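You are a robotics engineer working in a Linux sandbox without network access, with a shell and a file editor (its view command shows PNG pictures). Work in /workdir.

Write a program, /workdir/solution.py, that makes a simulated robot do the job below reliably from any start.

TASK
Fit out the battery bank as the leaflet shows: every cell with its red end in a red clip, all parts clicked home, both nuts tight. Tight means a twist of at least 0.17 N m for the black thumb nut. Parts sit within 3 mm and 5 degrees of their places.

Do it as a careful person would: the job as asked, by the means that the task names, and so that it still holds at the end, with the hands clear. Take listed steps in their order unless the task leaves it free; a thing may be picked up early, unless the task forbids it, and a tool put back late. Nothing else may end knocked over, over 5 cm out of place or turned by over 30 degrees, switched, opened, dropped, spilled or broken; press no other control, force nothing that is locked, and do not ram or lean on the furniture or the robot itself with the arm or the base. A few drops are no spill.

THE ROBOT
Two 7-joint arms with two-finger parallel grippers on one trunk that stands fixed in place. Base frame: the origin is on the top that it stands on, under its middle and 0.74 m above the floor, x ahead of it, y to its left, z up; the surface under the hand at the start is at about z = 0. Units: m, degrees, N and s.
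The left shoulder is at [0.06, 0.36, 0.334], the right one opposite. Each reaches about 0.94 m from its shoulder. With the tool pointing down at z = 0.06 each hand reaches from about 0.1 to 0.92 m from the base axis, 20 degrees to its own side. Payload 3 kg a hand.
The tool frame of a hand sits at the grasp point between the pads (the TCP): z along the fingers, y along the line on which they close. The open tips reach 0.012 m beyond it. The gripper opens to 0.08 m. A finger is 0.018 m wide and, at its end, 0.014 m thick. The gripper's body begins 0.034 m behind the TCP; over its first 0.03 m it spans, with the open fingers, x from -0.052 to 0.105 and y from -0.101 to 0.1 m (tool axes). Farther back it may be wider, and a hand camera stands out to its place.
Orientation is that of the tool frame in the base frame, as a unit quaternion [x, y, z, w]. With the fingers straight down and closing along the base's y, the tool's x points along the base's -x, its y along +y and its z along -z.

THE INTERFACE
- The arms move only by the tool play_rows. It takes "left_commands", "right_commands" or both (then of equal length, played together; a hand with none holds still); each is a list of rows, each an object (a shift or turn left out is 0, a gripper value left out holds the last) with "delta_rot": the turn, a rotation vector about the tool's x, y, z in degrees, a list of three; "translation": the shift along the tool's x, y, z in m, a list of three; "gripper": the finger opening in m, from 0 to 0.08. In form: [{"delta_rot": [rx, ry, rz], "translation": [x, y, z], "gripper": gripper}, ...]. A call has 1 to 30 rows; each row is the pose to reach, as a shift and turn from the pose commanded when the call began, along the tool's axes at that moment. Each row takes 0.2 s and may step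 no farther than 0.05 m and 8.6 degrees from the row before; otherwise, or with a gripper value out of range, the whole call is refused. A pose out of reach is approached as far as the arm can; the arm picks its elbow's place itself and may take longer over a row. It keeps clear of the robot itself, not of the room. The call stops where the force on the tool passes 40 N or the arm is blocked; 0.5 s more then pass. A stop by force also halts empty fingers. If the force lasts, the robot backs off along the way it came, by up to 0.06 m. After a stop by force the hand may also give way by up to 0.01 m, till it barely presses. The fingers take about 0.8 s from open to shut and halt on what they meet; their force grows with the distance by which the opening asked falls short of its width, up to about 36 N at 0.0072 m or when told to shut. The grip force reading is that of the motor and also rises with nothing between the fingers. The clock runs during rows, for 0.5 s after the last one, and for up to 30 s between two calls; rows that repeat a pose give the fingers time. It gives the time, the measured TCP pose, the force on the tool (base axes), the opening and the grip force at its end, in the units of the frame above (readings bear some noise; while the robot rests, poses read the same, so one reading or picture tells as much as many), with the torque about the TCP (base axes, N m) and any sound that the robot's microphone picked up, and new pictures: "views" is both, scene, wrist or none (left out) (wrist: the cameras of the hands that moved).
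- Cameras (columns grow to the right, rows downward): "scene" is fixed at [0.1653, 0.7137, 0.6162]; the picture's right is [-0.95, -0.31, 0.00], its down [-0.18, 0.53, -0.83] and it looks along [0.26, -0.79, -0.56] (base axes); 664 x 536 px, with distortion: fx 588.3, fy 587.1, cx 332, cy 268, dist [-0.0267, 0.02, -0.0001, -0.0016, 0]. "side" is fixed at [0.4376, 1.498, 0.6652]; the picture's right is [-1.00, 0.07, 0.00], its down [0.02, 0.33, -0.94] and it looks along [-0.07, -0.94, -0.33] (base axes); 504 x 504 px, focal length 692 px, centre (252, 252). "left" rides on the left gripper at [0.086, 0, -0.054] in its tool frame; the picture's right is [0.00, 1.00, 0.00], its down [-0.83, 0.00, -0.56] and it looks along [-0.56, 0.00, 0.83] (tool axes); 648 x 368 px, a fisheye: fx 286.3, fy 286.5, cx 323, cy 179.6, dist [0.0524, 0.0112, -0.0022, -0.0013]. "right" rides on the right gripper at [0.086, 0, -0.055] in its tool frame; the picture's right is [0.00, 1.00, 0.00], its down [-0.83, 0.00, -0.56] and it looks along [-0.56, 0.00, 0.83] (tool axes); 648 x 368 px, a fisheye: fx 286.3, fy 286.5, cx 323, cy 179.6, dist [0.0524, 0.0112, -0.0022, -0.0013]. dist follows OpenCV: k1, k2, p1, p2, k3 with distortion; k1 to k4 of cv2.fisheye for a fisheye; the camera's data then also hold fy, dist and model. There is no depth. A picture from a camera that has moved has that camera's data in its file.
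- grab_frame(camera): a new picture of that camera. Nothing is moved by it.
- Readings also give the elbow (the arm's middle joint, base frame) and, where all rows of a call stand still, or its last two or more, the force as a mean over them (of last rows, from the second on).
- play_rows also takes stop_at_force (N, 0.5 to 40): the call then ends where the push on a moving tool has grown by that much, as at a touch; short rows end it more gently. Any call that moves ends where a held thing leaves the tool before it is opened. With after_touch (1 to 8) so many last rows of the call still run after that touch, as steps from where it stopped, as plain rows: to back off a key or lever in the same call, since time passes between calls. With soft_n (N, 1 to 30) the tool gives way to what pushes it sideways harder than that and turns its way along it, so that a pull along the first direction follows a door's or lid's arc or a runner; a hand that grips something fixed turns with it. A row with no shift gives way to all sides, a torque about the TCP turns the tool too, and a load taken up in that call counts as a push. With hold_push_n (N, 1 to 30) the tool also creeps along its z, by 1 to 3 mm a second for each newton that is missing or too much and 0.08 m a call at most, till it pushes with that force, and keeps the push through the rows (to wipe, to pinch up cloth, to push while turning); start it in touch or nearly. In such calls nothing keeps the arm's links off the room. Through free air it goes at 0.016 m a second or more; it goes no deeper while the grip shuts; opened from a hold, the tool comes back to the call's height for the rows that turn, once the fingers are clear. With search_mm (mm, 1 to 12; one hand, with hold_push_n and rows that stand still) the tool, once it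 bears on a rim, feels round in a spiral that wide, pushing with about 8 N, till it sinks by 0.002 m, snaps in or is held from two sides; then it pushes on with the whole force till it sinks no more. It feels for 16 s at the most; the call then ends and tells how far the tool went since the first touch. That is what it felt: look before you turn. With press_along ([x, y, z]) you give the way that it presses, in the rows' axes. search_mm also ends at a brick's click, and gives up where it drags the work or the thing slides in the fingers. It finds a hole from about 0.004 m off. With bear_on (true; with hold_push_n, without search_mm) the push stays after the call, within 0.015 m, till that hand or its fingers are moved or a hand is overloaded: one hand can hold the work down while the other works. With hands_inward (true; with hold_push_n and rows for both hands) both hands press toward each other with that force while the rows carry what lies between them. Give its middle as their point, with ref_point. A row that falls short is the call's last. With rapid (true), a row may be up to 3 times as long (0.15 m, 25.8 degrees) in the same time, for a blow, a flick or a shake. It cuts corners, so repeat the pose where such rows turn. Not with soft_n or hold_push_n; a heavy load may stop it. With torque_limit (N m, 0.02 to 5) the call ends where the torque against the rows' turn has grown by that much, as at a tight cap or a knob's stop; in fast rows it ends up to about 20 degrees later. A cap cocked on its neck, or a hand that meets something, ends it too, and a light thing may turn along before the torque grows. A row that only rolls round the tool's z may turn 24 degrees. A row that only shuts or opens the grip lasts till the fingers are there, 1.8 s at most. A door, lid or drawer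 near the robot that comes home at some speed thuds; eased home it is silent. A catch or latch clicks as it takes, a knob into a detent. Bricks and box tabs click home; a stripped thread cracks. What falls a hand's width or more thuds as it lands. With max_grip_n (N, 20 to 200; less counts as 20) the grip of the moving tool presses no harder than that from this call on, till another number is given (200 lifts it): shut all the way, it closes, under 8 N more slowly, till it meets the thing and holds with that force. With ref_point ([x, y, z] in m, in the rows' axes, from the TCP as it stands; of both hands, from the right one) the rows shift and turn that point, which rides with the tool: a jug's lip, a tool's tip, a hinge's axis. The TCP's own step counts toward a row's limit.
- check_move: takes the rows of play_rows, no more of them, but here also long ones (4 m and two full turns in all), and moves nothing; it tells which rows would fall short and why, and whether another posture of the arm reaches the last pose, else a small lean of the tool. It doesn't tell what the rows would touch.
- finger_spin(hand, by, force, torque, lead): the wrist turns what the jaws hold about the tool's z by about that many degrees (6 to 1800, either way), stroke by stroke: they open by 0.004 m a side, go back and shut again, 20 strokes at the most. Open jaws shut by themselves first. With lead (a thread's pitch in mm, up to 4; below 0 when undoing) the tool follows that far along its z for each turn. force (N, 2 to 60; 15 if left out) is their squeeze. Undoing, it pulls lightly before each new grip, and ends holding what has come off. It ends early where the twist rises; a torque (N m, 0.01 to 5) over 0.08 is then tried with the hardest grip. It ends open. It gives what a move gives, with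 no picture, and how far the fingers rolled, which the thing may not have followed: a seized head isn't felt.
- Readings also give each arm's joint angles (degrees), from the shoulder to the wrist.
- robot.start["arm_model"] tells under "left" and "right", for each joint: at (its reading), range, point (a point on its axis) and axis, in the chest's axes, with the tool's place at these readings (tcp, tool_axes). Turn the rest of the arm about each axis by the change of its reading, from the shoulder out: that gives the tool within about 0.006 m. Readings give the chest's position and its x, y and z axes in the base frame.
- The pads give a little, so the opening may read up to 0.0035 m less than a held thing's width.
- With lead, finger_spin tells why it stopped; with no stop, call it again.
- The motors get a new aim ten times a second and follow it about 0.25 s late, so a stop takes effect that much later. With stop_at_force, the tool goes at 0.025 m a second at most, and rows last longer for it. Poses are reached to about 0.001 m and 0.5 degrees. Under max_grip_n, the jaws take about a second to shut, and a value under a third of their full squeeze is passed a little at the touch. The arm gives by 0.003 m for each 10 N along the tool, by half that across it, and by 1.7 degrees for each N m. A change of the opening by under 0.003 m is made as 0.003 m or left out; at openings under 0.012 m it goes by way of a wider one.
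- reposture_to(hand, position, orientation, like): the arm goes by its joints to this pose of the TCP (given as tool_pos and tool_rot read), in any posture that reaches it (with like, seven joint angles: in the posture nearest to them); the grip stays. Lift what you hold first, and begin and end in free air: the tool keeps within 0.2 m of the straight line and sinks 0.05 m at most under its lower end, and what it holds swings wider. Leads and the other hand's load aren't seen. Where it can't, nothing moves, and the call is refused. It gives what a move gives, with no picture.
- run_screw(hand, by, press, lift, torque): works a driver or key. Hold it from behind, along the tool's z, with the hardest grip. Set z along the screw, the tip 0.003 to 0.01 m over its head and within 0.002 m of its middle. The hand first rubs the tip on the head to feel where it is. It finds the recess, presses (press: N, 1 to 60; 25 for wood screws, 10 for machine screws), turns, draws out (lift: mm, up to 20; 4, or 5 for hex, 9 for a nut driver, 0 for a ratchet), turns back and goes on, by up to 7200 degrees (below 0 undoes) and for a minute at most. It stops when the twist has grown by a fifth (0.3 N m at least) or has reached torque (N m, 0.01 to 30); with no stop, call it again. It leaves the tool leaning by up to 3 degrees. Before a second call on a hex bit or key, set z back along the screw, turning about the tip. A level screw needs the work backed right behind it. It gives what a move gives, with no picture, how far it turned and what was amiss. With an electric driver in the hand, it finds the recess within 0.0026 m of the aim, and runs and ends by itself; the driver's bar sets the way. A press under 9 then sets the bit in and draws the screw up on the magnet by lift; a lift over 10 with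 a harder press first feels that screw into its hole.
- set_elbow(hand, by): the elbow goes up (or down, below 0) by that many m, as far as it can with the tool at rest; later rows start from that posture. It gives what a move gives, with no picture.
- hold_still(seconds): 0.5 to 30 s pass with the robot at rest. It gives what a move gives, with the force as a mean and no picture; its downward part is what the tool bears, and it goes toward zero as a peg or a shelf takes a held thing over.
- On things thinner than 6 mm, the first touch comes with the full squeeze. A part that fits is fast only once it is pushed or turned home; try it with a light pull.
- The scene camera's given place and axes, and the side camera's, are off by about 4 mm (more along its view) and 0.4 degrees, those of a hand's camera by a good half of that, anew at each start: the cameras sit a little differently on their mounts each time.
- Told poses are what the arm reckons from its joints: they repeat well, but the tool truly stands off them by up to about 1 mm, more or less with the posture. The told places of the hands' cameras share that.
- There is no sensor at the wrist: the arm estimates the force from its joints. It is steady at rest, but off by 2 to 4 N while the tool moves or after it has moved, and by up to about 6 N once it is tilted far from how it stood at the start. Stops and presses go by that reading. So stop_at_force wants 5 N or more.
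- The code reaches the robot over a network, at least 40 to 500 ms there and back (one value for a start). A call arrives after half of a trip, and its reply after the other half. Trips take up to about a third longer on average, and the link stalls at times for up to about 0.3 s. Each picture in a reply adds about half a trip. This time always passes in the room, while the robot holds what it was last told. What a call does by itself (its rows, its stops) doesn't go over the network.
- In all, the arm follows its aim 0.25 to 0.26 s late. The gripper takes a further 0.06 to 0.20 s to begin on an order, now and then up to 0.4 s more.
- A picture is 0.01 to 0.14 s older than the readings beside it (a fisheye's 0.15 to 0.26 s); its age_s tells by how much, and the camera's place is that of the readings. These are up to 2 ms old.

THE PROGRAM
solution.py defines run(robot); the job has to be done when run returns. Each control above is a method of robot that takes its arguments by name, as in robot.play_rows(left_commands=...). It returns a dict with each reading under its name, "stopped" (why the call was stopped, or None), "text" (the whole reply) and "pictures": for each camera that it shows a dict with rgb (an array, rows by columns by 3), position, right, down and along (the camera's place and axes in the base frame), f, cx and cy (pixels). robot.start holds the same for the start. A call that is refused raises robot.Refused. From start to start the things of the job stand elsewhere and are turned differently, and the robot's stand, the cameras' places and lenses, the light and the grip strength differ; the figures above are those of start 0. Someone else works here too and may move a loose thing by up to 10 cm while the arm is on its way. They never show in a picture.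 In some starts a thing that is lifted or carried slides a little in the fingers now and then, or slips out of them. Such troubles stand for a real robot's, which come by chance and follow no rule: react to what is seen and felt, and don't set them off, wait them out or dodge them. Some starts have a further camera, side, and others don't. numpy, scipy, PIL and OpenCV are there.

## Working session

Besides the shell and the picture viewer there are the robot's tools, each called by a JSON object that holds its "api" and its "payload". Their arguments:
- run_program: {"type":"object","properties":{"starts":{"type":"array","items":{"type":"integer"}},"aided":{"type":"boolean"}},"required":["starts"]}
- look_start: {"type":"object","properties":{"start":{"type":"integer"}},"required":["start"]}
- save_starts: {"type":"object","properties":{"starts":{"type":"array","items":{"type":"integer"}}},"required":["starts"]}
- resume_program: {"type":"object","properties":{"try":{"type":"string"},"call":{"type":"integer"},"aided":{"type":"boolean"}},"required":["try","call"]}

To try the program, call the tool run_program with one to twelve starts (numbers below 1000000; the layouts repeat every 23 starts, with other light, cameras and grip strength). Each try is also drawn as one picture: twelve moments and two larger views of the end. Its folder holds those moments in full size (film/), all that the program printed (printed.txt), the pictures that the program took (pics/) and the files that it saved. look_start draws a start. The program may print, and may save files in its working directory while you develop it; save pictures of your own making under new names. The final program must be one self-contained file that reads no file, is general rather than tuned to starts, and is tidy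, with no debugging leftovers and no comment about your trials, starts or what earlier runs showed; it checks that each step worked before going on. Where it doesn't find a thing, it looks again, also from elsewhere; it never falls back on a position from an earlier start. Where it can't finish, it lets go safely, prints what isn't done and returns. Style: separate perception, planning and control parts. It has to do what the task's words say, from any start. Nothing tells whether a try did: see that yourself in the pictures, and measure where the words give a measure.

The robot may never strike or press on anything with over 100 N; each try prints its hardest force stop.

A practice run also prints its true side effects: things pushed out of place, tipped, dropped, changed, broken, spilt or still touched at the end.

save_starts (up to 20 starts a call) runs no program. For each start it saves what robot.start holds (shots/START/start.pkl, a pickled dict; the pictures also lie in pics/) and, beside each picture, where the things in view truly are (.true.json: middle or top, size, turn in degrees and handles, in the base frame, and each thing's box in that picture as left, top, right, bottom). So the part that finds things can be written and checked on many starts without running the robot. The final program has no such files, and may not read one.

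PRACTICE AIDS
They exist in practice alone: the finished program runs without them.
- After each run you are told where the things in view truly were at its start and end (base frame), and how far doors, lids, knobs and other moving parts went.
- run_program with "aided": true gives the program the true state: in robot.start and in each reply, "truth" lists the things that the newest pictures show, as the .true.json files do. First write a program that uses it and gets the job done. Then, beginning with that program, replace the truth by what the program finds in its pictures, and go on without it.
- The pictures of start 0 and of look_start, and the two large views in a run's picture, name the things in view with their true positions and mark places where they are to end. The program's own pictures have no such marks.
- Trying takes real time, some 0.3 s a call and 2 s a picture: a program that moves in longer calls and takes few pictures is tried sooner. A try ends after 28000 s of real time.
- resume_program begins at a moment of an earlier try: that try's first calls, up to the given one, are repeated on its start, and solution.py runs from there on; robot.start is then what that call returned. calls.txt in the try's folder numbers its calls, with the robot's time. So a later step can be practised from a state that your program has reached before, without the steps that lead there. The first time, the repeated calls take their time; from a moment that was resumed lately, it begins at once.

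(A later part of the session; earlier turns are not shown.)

```bash
cd /workdir; cat src/60_job.py; cat dev/z35.py; cat dev/z39.py
```

```text
# ======================================================================================
# The job
# ======================================================================================

# How near to an arm's axis (m) a part lies too close for any grasp.
CORNER = 0.165


def places(bench):
    return [(kind, bench.board @ frame(np.array(place) * MM)) for kind, place in STEPS]


def clear_corners(crew, finder):
    """Draws parts that lie close by an arm's foot into the open, while the bare board leaves the hands most room."""
    def cornered(thing):
        return any(np.linalg.norm((thing.spot - model.shoulder)[:2]) < CORNER for model in crew.models.values())

    for _ in range(6):
        thing = next((t for t in crew.bench.loose if cornered(t) and t.credence > 0.5 and not t.awkward), None)
        thing = thing and finder.inspect(thing)
        if thing and cornered(thing):
            thing.awkward = True
            with contextlib.suppress(Trouble):
                if Handler(crew, thing.kind, dict(places(crew.bench))[thing.kind]).draw_out(thing):
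                    finder.inspect(thing)


def fit_out(crew, finder, done):
    """Takes the leaflet's steps in their order. Parts are checked again after a knock, and before the cover or the link goes on."""
    exposed = []
    for kind, place in places(crew.bench):
        for earlier in exposed if kind in (COVER, LINK) else ():
            earlier.review()
        fitter = Fitter(crew, finder, kind, place)
        fitter.see_through()
        done.append(kind)
        exposed = [] if kind in (COVER, NUT) else exposed + [fitter]
        for earlier in exposed:
            if earlier.seated.knocked:
                earlier.review()


def run(robot):
    crew, done = Crew(robot), []
    finder = Finder(crew)
    try:
        finder.take_bearings()
        clear_corners(crew, finder)
        fit_out(crew, finder, done)
        print("All parts are in their places and both nuts are tight.")
    except (Trouble, Impasse) as reason:
        print(f"Stopped: {reason}. Not done: " + ", ".join(kind.name for kind, _ in STEPS[len(done):]) + ".")
    for arm in crew.arms.values():
        with contextlib.suppress(Trouble):
            crew.park(arm)
import feas
from feas import *
from ld import _M
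import ld
G=drag_of.__globals__; _t=G['touches_on']; S={}
def t2(p,th,m,r): x=_t(p,th,m,r); S['m']=m; S['log']=S.get('log','')+' %d:%d'%(m*1000,len(x)); return x
G['touches_on']=t2
_d=drag_of
def d2(p,th,r):
    t=time.time(); S['log']=''; x=_d(p,th,r)
    print('    ',th.kind.name,S['log'],x and (x[0].hand,int(lean_of(x[0].tool)),float(x[0].opening),x[0].path[-1].round().astype(int).tolist(),(x[1][:2]*1000).round().astype(int).tolist()),'%.0fs'%(time.time()-t),flush=True); return x
feas.drag_of=d2
for a in sys.argv[1:]:
    i,s=a.split(':'); feas.study(int(i),[int(k) for k in s.split(',')])
from rv import *
from ld import _M
r=Run('028_start50'); b=r.bench(min(x[2] for x in r.rec if x[0]=='state'))
kind=KINDS['yellow fuse']; th=next(t for t in b.loose if t.kind is kind); th.pose=[x for x in r.rec if x[0]=='last' and x[2]==79][0][3]
print([(t.kind.name,(t.spot[:2]*1000).round().astype(int).tolist()) for t in b.loose if t.spot[0]<0.3])
pl=next(p for k,p in STEPS if k is kind)
P=Planner(_M,b.obstacles(th),{h:READY for h in HANDS},kind,b.board@shift(*np.array(pl)*MM))
S=strokes_for(P,th); print(len(S),[((s[:2]*1000).round().astype(int).tolist(),round(float(g),1)) for s,g in S[:14]])
for m in GUARD_MARGINS[:3]:
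    T=touches_on(P,th,m,np.random.default_rng(0)); print(m,collections.Counter(h.hand for h in T))
    for s,g in S[:8]:
        why=collections.Counter()
        for h in T:
            sp=P.spaces[h.hand].guarded(m); tools=stroke_frames(h,s); load=hand_boxes(h.opening); R=sp.hand_rooms(tools,load,0.002).min(0)
            why[h.hand[0]+('TGB'[R.argmin()] if R.min()<=0.001 else 'ok' if P.paths_along(sp,h.path[-1:],tools,load)[1].any() else 'P')]+=1
        print('   ',(s[:2]*1000).round(),dict(why),len(P.picks(moved(th.pose,s))))
```

```bash
cd /workdir; cat src/42_clearance.py; cat src/56_handling.py
```

```text
FINGER_REACH = 0.012
FULL_OPENING = 0.08
# The hand in its tool frame (mm): x, y and z spans, and the room that each piece wants round it.
# The fingers' pieces are given for one finger, with y from its pad.
HAND_PIECES = (((-19, 19), (-101, 101), (-60, -34), 4), ((-24, 24), (-101, 101), (-96, -55), 4),
               ((-54, -20), (-20, 20), (-88, -37), 4), ((72, 110), (-18, 18), (-82, -42), 4),
               ((20, 80), (-10, 10), (-100, -60), 4))
FINGER_PIECES = (((-9, 9), (0, 14), (-7, 12), 0), ((-9, 9), (2, 20), (-15, -7), 0.5),
                 ((-10.5, 10.5), (2, 26), (-34, -15), 0.5))
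# The gaps that the robot keeps: between links, from a hand to its own arm or a column, and from a hand to the other arm.
LINK_GUARD, OWN_GUARD, OTHER_GUARD = 0.022, 0.020, 0.030
# Margins on those gaps, from one that is safe to one that the robot may not allow.
GUARD_MARGINS = (0.012, 0.006, 0.0, -0.005)
# The camera pole between the arms (base frame, mm).
POLE = [box_mm(np.eye(4), (-48, 48), (-48, 48), (0, 90)), box_mm(np.eye(4), (-112, 72), (-38, 38), (80, 115)),
        box_mm(shift(z=0.1) @ turn(EY, -12), (-28, 28), (-28, 28), (0, 560))]
# Where the arms have no business: round the pole's top, overhead and behind the robot.
OFF_LIMITS = [box_mm(np.eye(4), (-500, 60), (-190, 190), (640, 1500)), box_mm(np.eye(4), (-1500, 1500), (-1500, 1500), (950, 1500)),
              box_mm(np.eye(4), (-1500, -380), (-1500, 1500), (0, 1500))]


def hand_boxes(opening, grown=True):
    """The hand's boxes in its tool frame for one or many openings, as a rule grown by the room that they want."""
    spans = np.array([piece[:3] for piece in HAND_PIECES + FINGER_PIECES * 2], float) * MM
    room = np.array([piece[3] for piece in HAND_PIECES + FINGER_PIECES * 2]) * MM * grown
    side = np.repeat([0, 1, -1], [len(HAND_PIECES), len(FINGER_PIECES), len(FINGER_PIECES)])
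    boxes = np.zeros(np.shape(opening) + (len(spans), 5, 3))
    boxes[..., :3, :] = np.eye(3)
    boxes[..., 3, :] = spans.mean(2)
    boxes[..., 3, 1] = side * (boxes[..., 3, 1] + np.asarray(opening)[..., None] / 2)
    boxes[..., 4, :] = np.diff(spans)[..., 0] / 2 + room[:, None]
    return boxes


def placed(boxes, frames):
    """Boxes (m, 5, 3) or (n, m, 5, 3) carried by frames (n, 4, 4)."""
    boxes = np.broadcast_to(boxes, (len(frames),) + np.shape(boxes)[-3:])
    out = boxes @ frames[:, None, :3, :3].swapaxes(-1, -2)
    out[..., 3, :] += frames[:, None, :3, 3]
    out[..., 4, :] = boxes[..., 4, :]
    return out


def point_gaps(points, boxes):
    """The distance from each point (..., 3) to each box (m, 5, 3); below 0 inside it."""
    axes = boxes[:, :3].transpose(1, 2, 0)
    over = np.abs(points.reshape(-1, 3) @ axes - (axes * boxes[:, 3].T).sum(1)[:, None]) - boxes[:, 4].T[:, None]
    gaps = np.sqrt((np.maximum(over, 0) ** 2).sum(0)) + np.minimum(over.max(0), 0)
    return gaps.reshape(points.shape[:-1] + (len(boxes),))


def distances(a, b):
    """The distances (..., n, m) from points (..., n, 3) to points (..., m, 3)."""
    squares = (a ** 2).sum(-1)[..., None] + (b ** 2).sum(-1)[..., None, :] - 2 * a @ b.swapaxes(-1, -2)
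    return np.sqrt(np.maximum(squares, 0))


def box_gaps(a, b):
    """For pairs of boxes: the widest gap along any separating axis; below 0 where they overlap."""
    R = a[:, :3] @ b[:, :3].swapaxes(1, 2)
    size = np.abs(R)
    t = np.einsum("nij,nj->ni", a[:, :3], b[:, 3] - a[:, 3])
    ha, hb = a[:, 4], b[:, 4]
    faces_a = np.abs(t) - ha - np.einsum("nij,nj->ni", size, hb)
    faces_b = np.abs(np.einsum("nij,ni->nj", R, t)) - hb - np.einsum("nij,ni->nj", size, ha)
    p, q = [1, 2, 0], [2, 0, 1]
    edges = (np.abs(t[:, q, None] * R[:, p] - t[:, p, None] * R[:, q])
             - ha[:, p, None] * size[:, q] - ha[:, q, None] * size[:, p]
             - hb[:, None, p] * size[:, :, q] - hb[:, None, q] * size[:, :, p])
    length = np.sqrt(np.maximum(1 - R ** 2, 0))
    edges = np.where(length > 0.05, edges / np.maximum(length, 0.05), -1)
    return np.maximum(np.maximum(faces_a.max(1), faces_b.max(1)), edges.max((1, 2)))


def least_gaps(movers, fixed, enough=0.03):
    """For each set of boxes (n, k, 5, 3): its least gap to any fixed box, up to the gap that is enough."""
    gaps = np.full(len(movers), enough)
    if len(fixed) and len(movers):
        reach, middle = np.linalg.norm(movers[..., 4, :], axis=-1), movers[..., 3, :].mean((0, 1))
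        fixed = fixed[point_gaps(middle, fixed) < (np.linalg.norm(movers[..., 3, :] - middle, axis=-1) + reach).max() + enough]
        row, piece, other = np.nonzero(point_gaps(movers[..., 3, :], fixed) - reach[..., None] < enough)
        np.minimum.at(gaps, row, box_gaps(movers[row, piece], fixed[other]))
    return gaps


def floor_gaps(movers):
    """For each set of boxes: the height of its lowest corner."""
    return (movers[..., 3, 2] - (np.abs(movers[..., :3, 2]) * movers[..., 4, :]).sum(-1)).min(-1)


def ball_gaps(movers, centres, radii):
    """For each set of boxes (n, k, 5, 3): its least gap to balls (m, 3) or to its own balls (n, m, 3)."""
    axes = movers[..., :3, :]
    local = axes @ centres[..., None, :, :].swapaxes(-1, -2) - axes @ movers[..., 3, :, None]
    over = np.maximum(np.abs(local) - movers[..., 4, :, None], 0)
    return (np.sqrt((over ** 2).sum(-2)) - radii).min((1, 2))


def tall_ones(boxes):
    """The boxes that stand high enough to be in the way of an arm's links."""
    return boxes[boxes[:, 3, 2] + (np.abs(boxes[:, :3, 2]) * boxes[:, 4]).sum(1) > 0.045]


def foot_boxes(model):
    under = frame(model.shoulder * [1, 1, 0])
    return [box_mm(under, (-155, 20), (-96, 96), (0, 22)), box_mm(under, (0, 60), (-62, 62), (0, 22))]


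class Space:
    """What one arm has to keep clear of: boxes, the ground, its own column and the balls of the other arm.

    Room beyond the guards that the robot keeps anyway counts several times over.
    """

    LINK_ROOM = 0.008
    MOVING = ArmModel.LINK >= 2
    COLUMN = (ArmModel.LINK <= 1) & (ArmModel.BALLS[:, 3] < -100)
    TRUNK, FOREARM = ArmModel.LINK <= 2, ArmModel.LINK >= 5
    BEHIND_WRIST = (ArmModel.LINK <= 4) | ((ArmModel.LINK == 5) & (ArmModel.BALLS[:, 3] < -60))

    def __init__(self, model, boxes, ground=0.0):
        self.model, self.ground, self.margin = model, ground, 0.0
        self.column = np.c_[model.forward(READY)[1][0], model.RADIUS][self.COLUMN]
        self.other_balls = np.zeros((0, 4))
        self.boxes = np.array(list(boxes) + POLE + OFF_LIMITS + foot_boxes(model))
        self.tall = tall_ones(self.boxes)

    def beside(self, model, joints, load):
        """This space with another arm standing in it; load is that arm's boxes in its tool frame."""
        tools, balls = model.forward(joints)
        space = copy.copy(self)
        space.boxes = np.r_[self.boxes, placed(load, tools)[0], foot_boxes(model)]
        space.tall, space.other_balls = tall_ones(space.boxes), np.c_[balls[0], model.RADIUS]
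        return space

    def guarded(self, margin):
        """This space with a margin on the gaps that the arm keeps from itself; below 0 for moves that may fall short."""
        space = copy.copy(self)
        space.margin = margin
        return space

    def hand_rooms(self, tools, load, enough=0.03):
        """The clearance of a hand's boxes (in its tool frame) at each of the tool frames: from things, ground and arms."""
        movers, balls = placed(load, tools), np.r_[self.column, self.other_balls]
        guards = np.repeat([OWN_GUARD + self.margin, OTHER_GUARD + min(self.margin, 0)], [len(self.column), len(self.other_balls)])
        return np.c_[least_gaps(movers, self.boxes, enough), floor_gaps(movers) - self.ground,
                     2 * ball_gaps(movers, balls[:, :3], balls[:, 3] + guards)]

    def hand_room(self, tools, load, enough=0.03):
        return self.hand_rooms(tools, load, enough).min(1)

    def link_room(self, joints, load):
        """The clearance of the arm's links, and of the hand from the arm itself, for each posture."""
        tools, balls = self.model.forward(joints)
        radius = self.model.RADIUS
        centres, size = balls[:, self.MOVING], radius[self.MOVING]
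        room = (np.minimum(point_gaps(centres, self.tall).min(2), centres[..., 2] - 0.045) - size).min(1) - self.LINK_ROOM
        apart = distances(balls[:, self.TRUNK], balls[:, self.FOREARM])
        gaps = (apart - radius[self.TRUNK, None] - radius[self.FOREARM]).min((1, 2)) - max(self.margin, 0)
        if len(self.other_balls):
            apart = distances(centres, self.other_balls[:, :3])
            gaps = np.minimum(gaps, (apart - size[:, None] - self.other_balls[:, 3]).min((1, 2)))
        own = ball_gaps(placed(load, tools), balls[:, self.BEHIND_WRIST], radius[self.BEHIND_WRIST])
        return np.min([room, 4 * (gaps - LINK_GUARD), 2 * (own - OWN_GUARD - self.margin)], 0)

    def rooms(self, joints, load):
        """The clearance of the links and the three of the hand, for each posture."""
        return np.c_[self.link_room(joints, load), self.hand_rooms(self.model.forward(joints)[0], load)]

    def room(self, joints, load):
        return self.rooms(joints, load).min(1)


def unknown_room(model, joints, load):
    """The boxes to keep out of before the board is found: wherever a wall or a thing may stand, less the room that the arm is in."""
    tools, balls = model.forward(joints)
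    hand = placed(load, tools)[0]
    middles = np.r_[hand[:, 3], balls[0]] / MM
    halves = np.r_[(np.abs(hand[:, :3]) * hand[:, 4, :, None]).sum(1), np.tile(model.RADIUS[:, None], 3)] / MM + 10
    low, high, under = (middles - halves).min(0), (middles + halves).max(0), (middles - halves)[:len(hand), 2].min()
    everywhere = (-1500, 1500)
    return [box_mm(np.eye(4), *zone) for zone in (
        (everywhere, (-1500, min(-530, low[1])), (0, 1500)), ((max(690, high[0]), 1500), everywhere, (0, 1500)),
        ((500, 1500), everywhere, (0, min(310, under))), (everywhere, everywhere, (0, min(100, under))))]


def surroundings(board, leaflet):
    """The boxes of the walls, of the things nearby and of the leaflet, or of all the room that it may stand in."""
    half = LEAFLET_WIDTH / 2 + 5
    boxes = [box_mm(board, *zone) for zone in KEEP_OUT]
    if leaflet is None:
        stand = board @ shift(0.225, -0.05) @ turn(EY, LEAFLET_LEAN)
        return boxes + [box_mm(stand, (-3, 160), (-half - 110, half + 110), (0, LEAFLET_HEIGHT + 4))]
    return boxes + [box_mm(leaflet, (0, 160), (-half, half), (0, 6)),
                    box_mm(leaflet @ turn(EY, LEAFLET_LEAN), (-3, 14), (-half, half), (0, LEAFLET_HEIGHT + 4))]


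# ======================================================================================
# Control: taking, passing on and setting down parts
# ======================================================================================

# Speeds of the tool (m/s): near things, and where it may touch them.
NEAR, CREEP = 0.06, 0.009
# The push (N) that tells of a touch, and the opening below which shut fingers hold nothing.
TOUCH, EMPTY = 7, 0.0006


class Handler:
    """Carries out holds on one kind of part."""

    def __init__(self, crew, kind, place):
        self.crew, self.bench, self.kind, self.place = crew, crew.bench, kind, place
        self.barred, self.doubted = set(), []
        self.target = reachable_pose(crew.models, self.bench.obstacles(), kind, place)

    def planner(self, *without):
        joints = {hand: arm.joints for hand, arm in self.crew.arms.items()}
        return Planner(self.crew.models, self.bench.obstacles(*without), joints, self.kind, self.target, self.barred)

    @contextlib.contextmanager
    def trying(self, hold):
        """A hold that gives trouble is not planned again."""
        try:
            yield self.crew.arms[hold.hand]
        except Trouble:
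            self.barred.add(hold.family)
            raise

    def come_to(self, hold, posture, alone=True):
        with self.trying(hold) as arm:
            if alone:
                self.crew.make_room_for(arm)
            if not arm.part and abs(arm.width - hold.opening) > 0.0015:
                arm.grip(hold.opening)
            self.crew.travel(arm, posture)
        return arm

    def last_look(self, arm, thing):
        """Where a thing is as this arm reckons, from just before it; one found again where it was missed is trusted."""
        view = self.crew.look(arm)
        if all(np.linalg.norm(thing.spot - spot) > 0.003 for spot in self.doubted) and not shows(view, thing):
            self.doubted.append(thing.spot)
            raise Missing(f"the {thing.kind.name} is no longer where it was")
        return fit_shifted(view, thing.kind.shape, thing.pose, np.array([0.0015, 0.0015, 0.0006]))[0]

    def close_on(self, hold, pose):
        """Goes in round a part at this pose and shuts the fingers; backs out again if that fails."""
        tool = pose @ hold.grasp
        with self.trying(hold) as arm:
            arm.line((moved(tool, hold.way * 0.8), NEAR), (moved(tool, hold.way * 0.1), NEAR), (tool, 2 * CREEP), stop_at_force=TOUCH + 1)
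            short = (inv(tool) @ arm.pose)[:3, 3]
            if np.linalg.norm(short) < 0.002:
                arm.grip(0.0)
                if arm.grips(hold.width, hold.skew):
                    width = max(hold.width, arm.width) if hold.skew else hold.width
                    arm.part, arm.hold = self.kind, Hold(arm.hand, hold.grasp @ shift(short[0], 0, short[2]), width)
                    return arm
                arm.grip(hold.opening)
            arm.line((moved(tool, hold.way), NEAR))
            raise Missing(f"the {arm.hand} hand got no hold of the {self.kind.name}")

    def let_go(self, arm, hold):
        """Opens the fingers and backs away by the way of the hold."""
        arm.grip(hold.opening)
        arm.part = arm.hold = None
        first = hold.way * 0.33 if abs(arm.pose[2, 1]) < 0.1 else -arm.pose[:3, 2] * 0.014
        arm.line((moved(arm.pose, first), NEAR / 2), (moved(arm.pose, hold.way), NEAR))

    def feel_hold(self, arm):
        if not arm.grips(arm.hold.width):
            raise Trouble(f"the {self.kind.name} has slipped out of the {arm.hand} hand")

    def check_hold(self, arm):
        """Looks how the part lies in the hand now; returns the picture."""
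        self.feel_hold(arm)
        view = self.crew.look(arm)
        pose, _ = fit_held(self.kind, view, arm.pose, arm.hold.grasp, self.crew.random)
        arm.hold = Hold(arm.hand, inv(pose) @ arm.pose, arm.hold.width)
        return view

    def pick(self, thing, hold):
        arm = self.come_to(hold, hold.path[0])
        tool = frame(apply(self.last_look(arm, thing), hold.grasp[:3, 3]), hold.tool[:3, :3])
        self.bench.forget(thing.spot, self.kind.radius + 0.015)
        self.close_on(hold, tool @ inv(hold.grasp))
        self.bench.loose.remove(thing)
        arm.line((moved(arm.pose, hold.way * 0.25), NEAR / 2), (moved(arm.pose, hold.way), NEAR))

    def pass_on(self, giving, taking):
        """Hands the part over, unless it turns out to have slid so far that the holds no longer fit."""
        giver = self.come_to(giving, giving.path[-1])
        self.check_hold(giver)
        taking = self.planner().taking_anew(giver.hold, taking, giver.part_pose)
        if not taking:
            return
        taker = self.come_to(taking, taking.path[0], alone=False)
        self.feel_hold(giver)
        pose, _ = fit_shifted(self.crew.look(taker), self.kind.shape, giver.part_pose, np.full(3, 0.0012))
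        try:
            self.close_on(taking, pose)
        except Trouble:
            self.barred.add(bearing_of(inv(giver.hold.grasp) @ taking.grasp))
            raise
        self.let_go(giver, giving)

    def set_down(self, arm):
        """Lowers what a hand holds till it touches an open part of the bench, and leaves it there."""
        hold = rest_for(self.planner(), arm.hold, self.bench.board, self.crew.random)
        if not hold:
            raise Trouble(f"there is no room to put the {self.kind.name} down")
        self.come_to(hold, hold.path[0])
        arm.line((hold.tool, 2 * CREEP), stop_at_force=TOUCH)
        self.bench.forget(arm.pose[:3, 3], 0.08)
        self.bench.loose.append(Thing(self.kind, arm.part_pose))
        self.let_go(arm, hold)

    def touch(self, arm, thing, hold):
        """Sets a fingertip on top of a thing."""
        tool = moved(hold.tool, (self.last_look(arm, thing) - thing.pose)[:3, 3])
        with self.trying(hold):
            arm.line((moved(tool, hold.way * 0.5), NEAR), (moved(tool, EZ * 0.005), NEAR / 2), stop_at_force=TOUCH)
            if not arm.stopped:
                arm.line((moved(tool, -EZ * 0.006), CREEP), stop_at_force=TOUCH - 1)
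            if "force" not in arm.stopped or np.linalg.norm((arm.pose - tool)[:3, 3]) > 0.006:
                arm.line((moved(tool, hold.way), NEAR))
                raise Trouble(f"the {arm.hand} hand did not come to rest on the {thing.kind.name}")

    def drag(self, arm, thing, hold, stroke):
        """Draws a part over the bench under a fingertip, in pieces that each start gently."""
        self.touch(arm, thing, hold)
        start, along, length = arm.pose, unit(stroke), np.linalg.norm(stroke)
        pressed, went = moved(start, -EZ * 0.002), 0.0
        for _ in range(6):
            ramp = [(min(went + way, length), speed) for way, speed in ((0.002, 0.004), (0.008, 0.008), (0.08, 0.02))]
            arm.line((moved(pressed, along * went), CREEP), *[(moved(pressed, along * way), speed) for way, speed in ramp],
                     stop_at_force=25)
            self.crew.note_knock(arm)
            went = (arm.pose - start)[:3, 3] @ along
            if went > length - 0.004 or (arm.stopped and "force" not in arm.stopped):
                break
        self.bench.forget(thing.spot + along * went / 2, abs(went) / 2 + thing.kind.radius + 0.015)
        thing.pose = moved(thing.pose, along * went)
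        for end in (moved(start, along * went), start):
            if not arm.line((moved(end, EZ * 0.006), NEAR / 2), (moved(end, hold.way), NEAR)):
                break

    def draw_out(self, thing):
        """Draws a part toward the open by a stroke that the robot allows; tells whether one was found."""
        for _ in range(6):
            hold, stroke = drag_of(self.planner(thing), thing, self.crew.random) or (None, None)
            if not hold:
                break
            arm = self.come_to(hold, hold.path[0])
            if arm.would_follow([moved(tool, -EZ * 0.002) for tool in (moved(hold.tool, hold.way / 2), *stroke_frames(hold, stroke))]):
                self.drag(arm, thing, hold, stroke)
                return True
            self.barred.add(hold.family)
        return False
```

```bash
cd /workdir; cat src/48_plans.py; cat dev/feas.py
```

```text
# ======================================================================================
# Planning: from where a part is to its place
# ======================================================================================

HANDS = ("left", "right")
OTHER = {"left": "right", "right": "left"}
# The degrees that a joint has to keep from its ends on a straight way.
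LEAST_SPARE = 1.2


class Hold:
    """One hand's grasp on a part at one spot, and the straight way that the hand comes and goes by."""

    def __init__(self, hand, grasp, width, cost=0.0, tool=None, opening=None, ways=(), seats=False):
        self.hand, self.grasp, self.width, self.cost = hand, grasp, width, cost
        self.tool, self.opening, self.ways, self.seats = tool, opening, ways, seats
        self.way = self.path = self.room = self.lack = self.tried = None
        self.skew = 0

    def family(self):
        """Holds of one family are so alike that the arm reaches all of them or none."""
        return self.tool is not None and (self.hand, self.seats, bearing_of(self.tool))


class Planner:
    """Chooses grasps and postures that bring one part to its place, by way of the other hand if need be."""

    HOVER = 0.05
    SEAT_WAYS = (EZ * 0.04, EZ * 0.028)
    PASS_OPENING = 0.011
    # The clearance wanted between two hands that pass a part, and the least that will do.
    PASS_ROOMS = (0.0035, 0.002)

    def __init__(self, models, boxes, joints, kind, place, barred=()):
        self.models, self.joints, self.kind, self.place = models, joints, kind, place
        self.boxes = np.array(list(boxes) + POLE + [b for model in models.values() for b in foot_boxes(model)])
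        self.alone = {hand: Space(models[hand], boxes) for hand in HANDS}
        self.spaces = {hand: self.alone[hand].beside(models[OTHER[hand]], READY, hand_boxes(FULL_OPENING))
                       for hand in HANDS}
        self.grasps = Grasps.of(kind)
        self.barred, self.misses = barred, collections.Counter()
        self.reached_seats, self.takers = functools.cache(self.reached_seats), functools.cache(self.takers)

    def room_for(self, tools, openings):
        """The clearance of a hand from the things on the bench at each of the tool frames."""
        return least_gaps(placed(hand_boxes(openings), tools), self.boxes, 0.004)

    def openings(self, tools, widths, spares, least, wanted):
        """For each tool frame: the best opening beyond the part's width (0 if none has the least room), and its cost."""
        openings, costs = np.zeros(len(tools)), np.full(len(tools), np.inf)
        shut = self.room_for(tools, widths)
        for spare in spares:
            narrow = 60 * (spares[0] - np.minimum(spare, FULL_OPENING - widths))
            todo = np.flatnonzero((costs > narrow) & (shut > least) & (widths + spares[-1] <= FULL_OPENING))
            wide = np.minimum(widths[todo] + spare, FULL_OPENING)
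            room = np.minimum(self.room_for(tools[todo], wide), shut[todo])
            cost = np.where(room > least, narrow[todo] + 400 * np.maximum(wanted - room, 0), np.inf)
            better = cost < costs[todo]
            openings[todo[better]], costs[todo[better]] = wide[better], cost[better]
        return openings, costs

    def picks(self, pose, skew=0):
        """The holds on a part that lies at this pose, best first; a hand that comes askew by some degrees turns the part."""
        tools = moved(pose, EZ * max(-self.kind.shape.lowest(pose), 0)) @ self.grasps.frames
        tools[:, :3, :3] = turn(EZ, skew)[:3, :3] @ tools[:, :3, :3]
        keep = (lean_of(tools) < 66) & (np.abs(tools[:, 2, 1]) < 0.6)
        keep[keep] = floor_gaps(placed(hand_boxes(self.grasps.widths[keep]), tools[keep])) > 0.0008
        if skew:
            turned = tools[keep] @ np.linalg.inv(self.grasps.frames[keep])
            keep[keep] = least_gaps(placed(np.array(self.kind.shape.boxes(np.eye(4))), turned), self.boxes) > 0.001
        grasps, tools = self.grasps[keep], tools[keep]
        spares = (0.024, 0.017) if skew else (0.016, 0.010, 0.0065, 0.004, 0.003)
        openings, tight = self.openings(tools, grasps.widths, spares, 0.0002, 0.003)
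        costs = grasps.costs + (lean_of(tools) / 35) ** 2 + 4 * np.abs(tools[:, 2, 1]) + tight
        holds = [Hold(hand, grasps.frames[k], grasps.widths[k], costs[k], tools[k], openings[k],
                      [unit(EZ * up - tools[k, :3, 2]) * self.HOVER for up in ((100, 0.5) if abs(tools[k, 2, 1]) < 0.1 else (0,))])
                 for k in np.argsort(costs) if openings[k] for hand in HANDS]
        for hold in holds:
            hold.skew = skew
        return holds

    def any_pick(self, pose):
        """A hold that just lifts a part off the bench, askew if it has to be."""
        return next((hold for skew in (0, 10, -10, 20, -20) for hold in self.picks(pose, skew) if self.reaches(hold)), None)

    def seatings(self, grasps, twins):
        """The ways to put the part in its place with these grasps: grasp number, tool, opening and cost."""
        tools = (self.place @ twins)[:, None] @ grasps.frames
        slant = np.abs(tools[..., 2, 1])
        off_middle = np.linalg.norm((tools[..., :3, 3] + 0.006 * tools[..., :3, 2] - self.place[:3, 3])[..., :2], axis=-1)
        allowed = (lean_of(tools) < 50) & (off_middle < 0.016) & (slant < (0.55 if self.kind is CELL else 0.2))
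        index = np.nonzero(allowed)[1]
        grasps, tools = grasps[index], tools[allowed]
        openings, tight = self.openings(tools, grasps.widths, (0.010, 0.006, 0.0025), 0.0002, 0)
        deeper = self.room_for(shift(z=-0.002) @ tools, grasps.widths)
        costs = (grasps.costs + (lean_of(tools) / 18) ** 2 + 100 * off_middle[allowed] + 3 * slant[allowed] + tight / 2
                 + 800 * np.maximum(-deeper, 0))
        return [(index[k], tools[k], openings[k], costs[k]) for k in np.argsort(costs) if openings[k]]

    def seat(self, hand, grasp, width, tool, opening, cost):
        return Hold(hand, grasp, width, cost, tool, opening, self.SEAT_WAYS, seats=True)

    def seat_holds(self):
        return [self.seat(hand, self.grasps.frames[k], self.grasps.widths[k], *rest)
                for k, *rest in self.seatings(self.grasps, self.kind.twins[:1]) for hand in HANDS]

    def posture_costs(self, hand, postures, room):
        """What speaks against each posture: a long way, joints near their ends, a straight elbow, little room."""
        return (0.25 * effort(self.joints[hand], postures) + 0.15 * effort(READY, postures)
                + 0.12 * np.maximum(16 - self.models[hand].spare(postures), 0)
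                + 0.04 * np.maximum(70 - postures[:, 3], 0) + 40 * np.maximum(0.03 - room, 0))

    @staticmethod
    def paths_along(space, postures, tools, load):
        """The postures by which an arm follows a row of tool frames from each posture, and the degrees that its joints
        keep to spare; 0 where it has no room."""
        paths, arrived = space.model.follow(postures, tools)
        spare = space.model.spare(paths).min(1) * arrived * (paths[..., 3].min(1) >= 36)
        fit = spare >= LEAST_SPARE
        if fit.any():
            fit[fit] = space.link_room(np.concatenate(paths[fit]), load).reshape(-1, len(tools)).min(1) >= 0
        return paths, spare * fit

    def find_path(self, space, hold):
        """Gives a hold the way and the postures by which the arm comes to it; returns their cost, or None."""
        load, hold.lack = hand_boxes(hold.opening), np.inf
        postures = space.model.postures(hold.tool, 0.5, 2.5)
        postures = postures[postures[:, 3] > 40]
        if not len(postures):
            return None
        rows = [(way, np.array([moved(hold.tool, way * share) for share in np.linspace(0, 1, 5)])) for way in hold.ways]
        rooms = [space.hand_room(tools, load, 0.002).min() for _, tools in rows]
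        rows, hold.lack = [row for row, room in zip(rows, rooms) if room >= 0], -max(rooms)
        if not rows:
            return None
        postures = postures[np.unique(postures // 7, axis=0, return_index=True)[1]]
        postures = postures[np.argsort(self.posture_costs(hold.hand, postures, 1))]
        if len(postures) > 70:
            postures = postures[np.unique(np.geomspace(10, len(postures) + 9, 60).round().astype(int)) - 10]
        room = space.link_room(postures, load)
        costs, hold.lack = self.posture_costs(hold.hand, postures, room), -room.max()
        usable = [k for k in np.argsort(costs) if room[k] > 0.002]
        usable, found = usable[:3] + usable[3:9:3] + usable[9::6], []
        for way, tools in rows if usable else ():
            paths, spare = self.paths_along(space, postures[usable], tools, load)
            found += [(spare[k] < 3.5, costs[usable[k]], way, paths[k]) for k in np.flatnonzero(spare)]
            if (spare >= 3.5).any():
                break
        if not found:
            return None
        cramped, cost, hold.way, path = min(found, key=lambda option: option[0])
        hold.path = path[::-1]
        return cost + 100 * (np.linalg.norm(hold.ways[0]) - np.linalg.norm(hold.way)) + 2 * cramped

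    def reaches(self, hold):
        """Whether the arm can come to a hold on the bench; the hold then has its path. Near misses count little."""
        if hold.tool is not None and not hold.tried and hold.family not in self.barred and self.misses[hold.family] < 4:
            hold.cost += 0.4 * (self.find_path(self.spaces[hold.hand], hold) or 0)
            hold.tried = True
            self.misses[hold.family] += (hold.path is None) * (1 if hold.lack > 0.012 else 0.15)
        return hold.tool is None or hold.path is not None

    def passable(self, giver, frames, widths):
        """For each of the grasps: the clearance of the two hands while it takes the part from the giver."""
        frames = inv(giver.grasp) @ frames
        coming = placed(swept(hand_boxes(np.minimum(widths + self.PASS_OPENING, FULL_OPENING)), self.HOVER), frames)
        room = least_gaps(coming, hand_boxes(giver.width), 0.006)
        fit = room > 0
        leaving = swept(hand_boxes(min(giver.width + self.PASS_OPENING, FULL_OPENING)), self.HOVER)
        room[fit] = np.minimum(room[fit], least_gaps(placed(hand_boxes(widths[fit]), frames[fit]), leaving, 0.006))
        for k in np.flatnonzero(fit) if self.barred else ():
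            room[k] *= bearing_of(frames[k]) not in self.barred
        return room

    def in_air(self, hold, pose):
        """A hand's grasp on a part that is held out at this pose, as a hold that is come to from behind."""
        tool = pose @ hold.grasp
        return Hold(hold.hand, hold.grasp, hold.width, 0, tool, min(hold.width + self.PASS_OPENING, FULL_OPENING),
                    (-tool[:3, 2] * self.HOVER,))

    def find_path_beside(self, taking, joints):
        """Finds the taker's path while the giver stands in this posture."""
        return self.find_path(self.alone[taking.hand].beside(self.models[OTHER[taking.hand]], joints, np.zeros((0, 5, 3))), taking)

    def meeting(self, giver, taker):
        """Where two hands pass the part: the giver's and the taker's hold there, with their paths."""
        first, second = (giver, taker) if giver.hand == "left" else (taker, giver)
        a, b = first.grasp[:3, 2], second.grasp[:3, 2]
        if a @ b > 0.9:
            return None
        own = inv(aimed(self.kind.middle, a + b + 1e-3 * first.grasp[:3, 0], b - a))
        found = []
        for height, ahead, side, roll, yaw, lean in MEETING_SPOTS:
            pose = shift(ahead, side + 0.4 * self.place[1, 3], height) @ turn(EZ, yaw) @ turn(EX, lean) @ turn(EY, 180 + roll) @ own
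            holds = giving, taking = self.in_air(giver, pose), self.in_air(taker, pose)
            if any(h.family in self.barred or self.alone[h.hand].hand_room(h.tool[None], loaded(self.kind, h.grasp, h.opening))[0] < 0.025
                   for h in holds):
                continue
            giving.cost = self.find_path(self.spaces[giver.hand], giving)
            taking.cost = giving.cost and self.find_path_beside(taking, giving.path[-1])
            if taking.cost:
                taking.room = self.passable(giver, taker.grasp[None], np.array([taker.width]))[0]
                found.append(holds)
                if len(found) == 3:
                    break
        return min(found, key=lambda holds: holds[0].cost + holds[1].cost, default=None)

    def taking_anew(self, giver, taking, pose):
        """The taker's hold now that the part is seen to be at this pose in the giver's hand; None if it no longer fits."""
        room = self.passable(giver, taking.grasp[None], np.array([taking.width]))[0]
        hold = self.in_air(taking, pose)
        if room > min(self.PASS_ROOMS[0], taking.room) - 0.0008 and self.find_path_beside(hold, self.joints[giver.hand]):
            return hold
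        return None

    def direct(self, starts):
        """The best two holds by which the hand that has the part puts it in its place."""
        grasps = Grasps([s.grasp for s in starts], [s.width for s in starts], [s.cost for s in starts])
        found = {}
        for k, *rest in self.seatings(grasps, self.kind.twins):
            start = starts[k]
            seat = self.seat(start.hand, start.grasp, start.width, *rest)
            if found and (len(found) > 7 or rest[-1] > min(cost for cost, _ in found.values()) - 0.3):
                break
            if (start.family, seat.family) not in found and self.reaches(start) and self.reaches(seat):
                found[start.family, seat.family] = seat.cost + start.cost - grasps.costs[k], [start, seat]
        return min(found.values(), key=lambda c: c[0], default=(0, None))[1]

    def reached_seats(self, hand):
        """The best seat holds that an arm reaches, of as many families as can be."""
        seats = []
        for alike, seat in itertools.product((6, 24), self.seat_holds):
            if (seat.hand == hand and len(seats) < 48 and seat not in seats
                    and sum(other.family == seat.family for other in seats) < alike and self.reaches(seat)):
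                seats.append(seat)
        return seats

    def takers(self, hand, passes, least):
        """The grasps of a hand from which the part gets to its place with no or one more pass, each with all its costs."""
        seats = self.reached_seats(OTHER[hand] if passes else hand)
        if not passes:
            return Grasps([s.grasp for s in seats], [s.width for s in seats], [s.cost for s in seats])
        middles = self.grasps[self.grasps.costs < 1.9]
        middles = middles[np.random.default_rng(0).permutation(len(middles.costs))[:2000]]
        onward = np.full(len(middles.costs), np.inf)
        for seat in seats[::len(seats) // 24 + 1]:
            onward = np.minimum(onward, seat.cost + self.pass_costs(seat, middles, least))
        middles.costs = middles.costs + onward
        return middles[np.argsort(middles.costs)[:min(np.isfinite(onward).sum(), 600 // len(self.kind.twins))]]

    def pass_costs(self, hold, grasps, least):
        room = self.passable(hold, grasps.frames, grasps.widths)
        return np.where(room > least, 300 * (0.006 - room), np.inf)

    def chains(self, starts, passes, least):
        """Pairs of a first hold and the other hand's that takes the part from it, with so many passes to come; best first."""
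        found, tried = [], 0
        for start in starts:
            takers = self.takers(OTHER[start.hand], passes, least)
            if tried > 60 or (len(found) > 5 and start.cost + takers.costs.min(initial=9) > min(found, key=lambda c: c[0])[0]):
                break
            if len(takers.costs) and self.reaches(start):
                tried += 1
                takers = takers.turned(self.kind.twins)
                costs = start.cost + takers.costs + self.pass_costs(start, takers, least)
                best = {bearing_of(takers.frames[k]): k for k in np.argsort(costs)[:np.isfinite(costs).sum()][200::-1]}
                found += [(costs[k], start, Hold(OTHER[start.hand], takers.frames[k], takers.widths[k]))
                          for k in sorted(best.values(), key=costs.__getitem__)[:6 if len(starts) == 1 else 2]]
        return [holds for _, *holds in sorted(found, key=lambda c: c[0])]

    def has_plan(self, pose):
        """Whether the part could be brought to its place if it lay at this pose."""
        self.misses.clear()
        return self.plan(self.picks(pose))[0] is not None

    def plan(self, starts, passed=False):
        """One of these holds and the next on the way to the part's place, with the meeting of the hands if that is a pass.

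        Two roomy passes are better than a tight one, unless the part has been passed already.
        """
        holds = self.direct(starts) if starts else None
        ways = [(passes, least) for least in self.PASS_ROOMS for passes in (0, 1)]
        return (holds, None) if holds else self.passing(starts, sorted(ways, key=lambda way: passed * way[0]))

    def passing(self, starts, ways):
        """The first pass from hand to hand, by the first way that works: a number of later passes and a least clearance."""
        for passes, least in ways:
            for holds in self.chains(starts, passes, least)[:8]:
                meeting = self.meeting(*holds)
                if meeting and (not passes or self.passing(holds[1:], [(0, least)])[0]):
                    return holds, meeting
        return None, None


def reachable_pose(models, boxes, kind, place):
    """The pose to bring a part to: its place, or where no arm quite reaches that, the place leaned a little toward one."""
    poses = [place] + [place @ turn(unit(np.cross(EZ, apply(inv(place), model.shoulder))), 2) for model in models.values()]
    for pose in poses:
        planner = Planner(models, boxes, dict.fromkeys(HANDS, READY), kind, pose)
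        if any(itertools.islice(filter(planner.reaches, planner.seat_holds), 3, None)):
            return pose
    return place


# Spots for passing a part, nearest first: height, x and y (m), then roll, yaw and lean (degrees).
MEETING_SPOTS = sorted(itertools.product((0.19, 0.24, 0.3), (0.38, 0.45), (0.0, -0.1, 0.1), (0, -35, 35, 70, -70), (0, -25, 25), (0, -20, 20)),
                       key=lambda s: 12 * s[0] + 4 * abs(s[1] - 0.38) + 6 * abs(s[2]) + (abs(s[3]) + 2 * abs(s[4]) + 2 * abs(s[5])) / 80)[:150]
from ld import *
def world(i):
    B=pickle.load(open(f'cal/{i}.pkl','rb'))[0]; bench=make_bench(i,B); P=pickle.load(open(f'cal/q{i}.pkl','rb'))
    for n,T in P.items(): bench.loose.append(Thing(KINDS[n],T))
    S=pickle.load(open(f'cal/s{i}.pkl','rb'))
    for t in data(i)['truth']:
        k=KINDS[t['name']]; c=np.array(t['centre']); a=np.radians(t['yaw']); d=np.array([np.cos(a),np.sin(a),0])
        if k is COVER: bench.loose.append(Thing(k,aimed(c*[1,1,0],EZ,d)))
        if k is CELL:
            c[2]=0.0176 if c[2]>0.015 else 0.0106
            m=[T for n,T,cr in S if n=='cell' and np.linalg.norm(T[:3,3]-c)<0.012]
            if m and m[0][:3,1]@d>0: d=-d
            bench.loose.append(Thing(k,aimed(c,EZ,-d+(0 if not m or abs(m[0][2,1])<0.1 else EZ*m[0][2,1]))))
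    for n,T,cr in S:
        if n=='nut' and cr>0.5: bench.loose.append(Thing(NUT,frame(apply(T,NUT.middle)*[1,1,0])))
    return bench
def rest(P,holds,meet):
    s=holds[0].hand[0]; lean=lean_of(holds[0].tool)
    for _ in range(4):
        if not meet: return s+'%d/%d'%(lean,lean_of(holds[-1].tool))
        s+=holds[1].hand[0]; P.misses.clear(); holds,meet=P.plan([Hold(holds[1].hand,holds[1].grasp,holds[1].width)],True)
        if not holds: break
    return s+'BAD'
def study(i,only=None):
    bench=world(i); out=[]; base=_M['right'].shoulder
    for n,(kind,pl) in enumerate(STEPS):
        if only and n not in only: bench.loose=[x for x in bench.loose if x is not next((l for l in bench.loose if l.kind is kind),None)]; bench.seated.append(Thing(kind,bench.board@shift(*np.array(pl)*MM))); continue
        place=bench.board@shift(*np.array(pl)*MM); p0=place; place=reachable_pose(_M,bench.obstacles(),kind,place); out+=['LEAN']*(place is not p0); mine=[l for l in bench.loose if l.kind is kind]
        t0=time.time(); res='NONE'; l=None
        for l in mine:
            P=Planner(_M,bench.obstacles(l),{h:READY for h in HANDS},kind,place)
            pk=P.picks(l.pose); holds,meet=P.plan(pk)
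            if holds: res=rest(P,holds,meet); break
        else:
          if mine:
            res='<%d'%(np.linalg.norm((l.spot-base)[:2])*1000)
            for _ in range(4):
                P=Planner(_M,bench.obstacles(l),{h:READY for h in HANDS},kind,place); rnd=np.random.default_rng(_)
                if not any(map(P.reached_seats,HANDS)): res+=' NOSEAT'; break
                h=P.any_pick(l.pose); d=rest_for(P,h,bench.board,rnd) if h else drag_of(P,l,rnd)
                if not d: res+=' XXX(p%d @%s)'%(len(pk),(apply(inv(bench.board),l.spot)[:2]*1000).round().astype(int)); break
                if h: l.pose=d.tool@inv(d.grasp); res+=' stage%s'%(apply(inv(bench.board),l.spot)[:2]*1000).round().astype(int)
                else: d,st=d; l.pose=moved(l.pose,st); res+=' %s%d%s:%d'%(d.hand[0],lean_of(d.tool).round(),'o' if d.opening else '',np.linalg.norm(st)*1000)
                P=Planner(_M,bench.obstacles(l),{h:READY for h in HANDS},kind,place); holds,meet=P.plan(P.picks(l.pose))
                if holds: res+=' '+rest(P,holds,meet); break
            else: res+=' XXX'
            res+='>'
        bench.loose=[x for x in bench.loose if x is not l]; bench.seated.append(Thing(kind,place))
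        if res[0]=='<' or res=='NONE' or len(res.rstrip('0123456789/'))>3 or time.time()-t0>12: out.append('%s:%s%s'%(kind.name[:2]+kind.name.split()[-1][:1],res,'[%.0f]'%(time.time()-t0) if time.time()-t0>5 else ''))
    print(i,' '.join(out),flush=True)
from ld import _M
if __name__=='__main__':
    for i in map(int,sys.argv[1:]): study(i)
```

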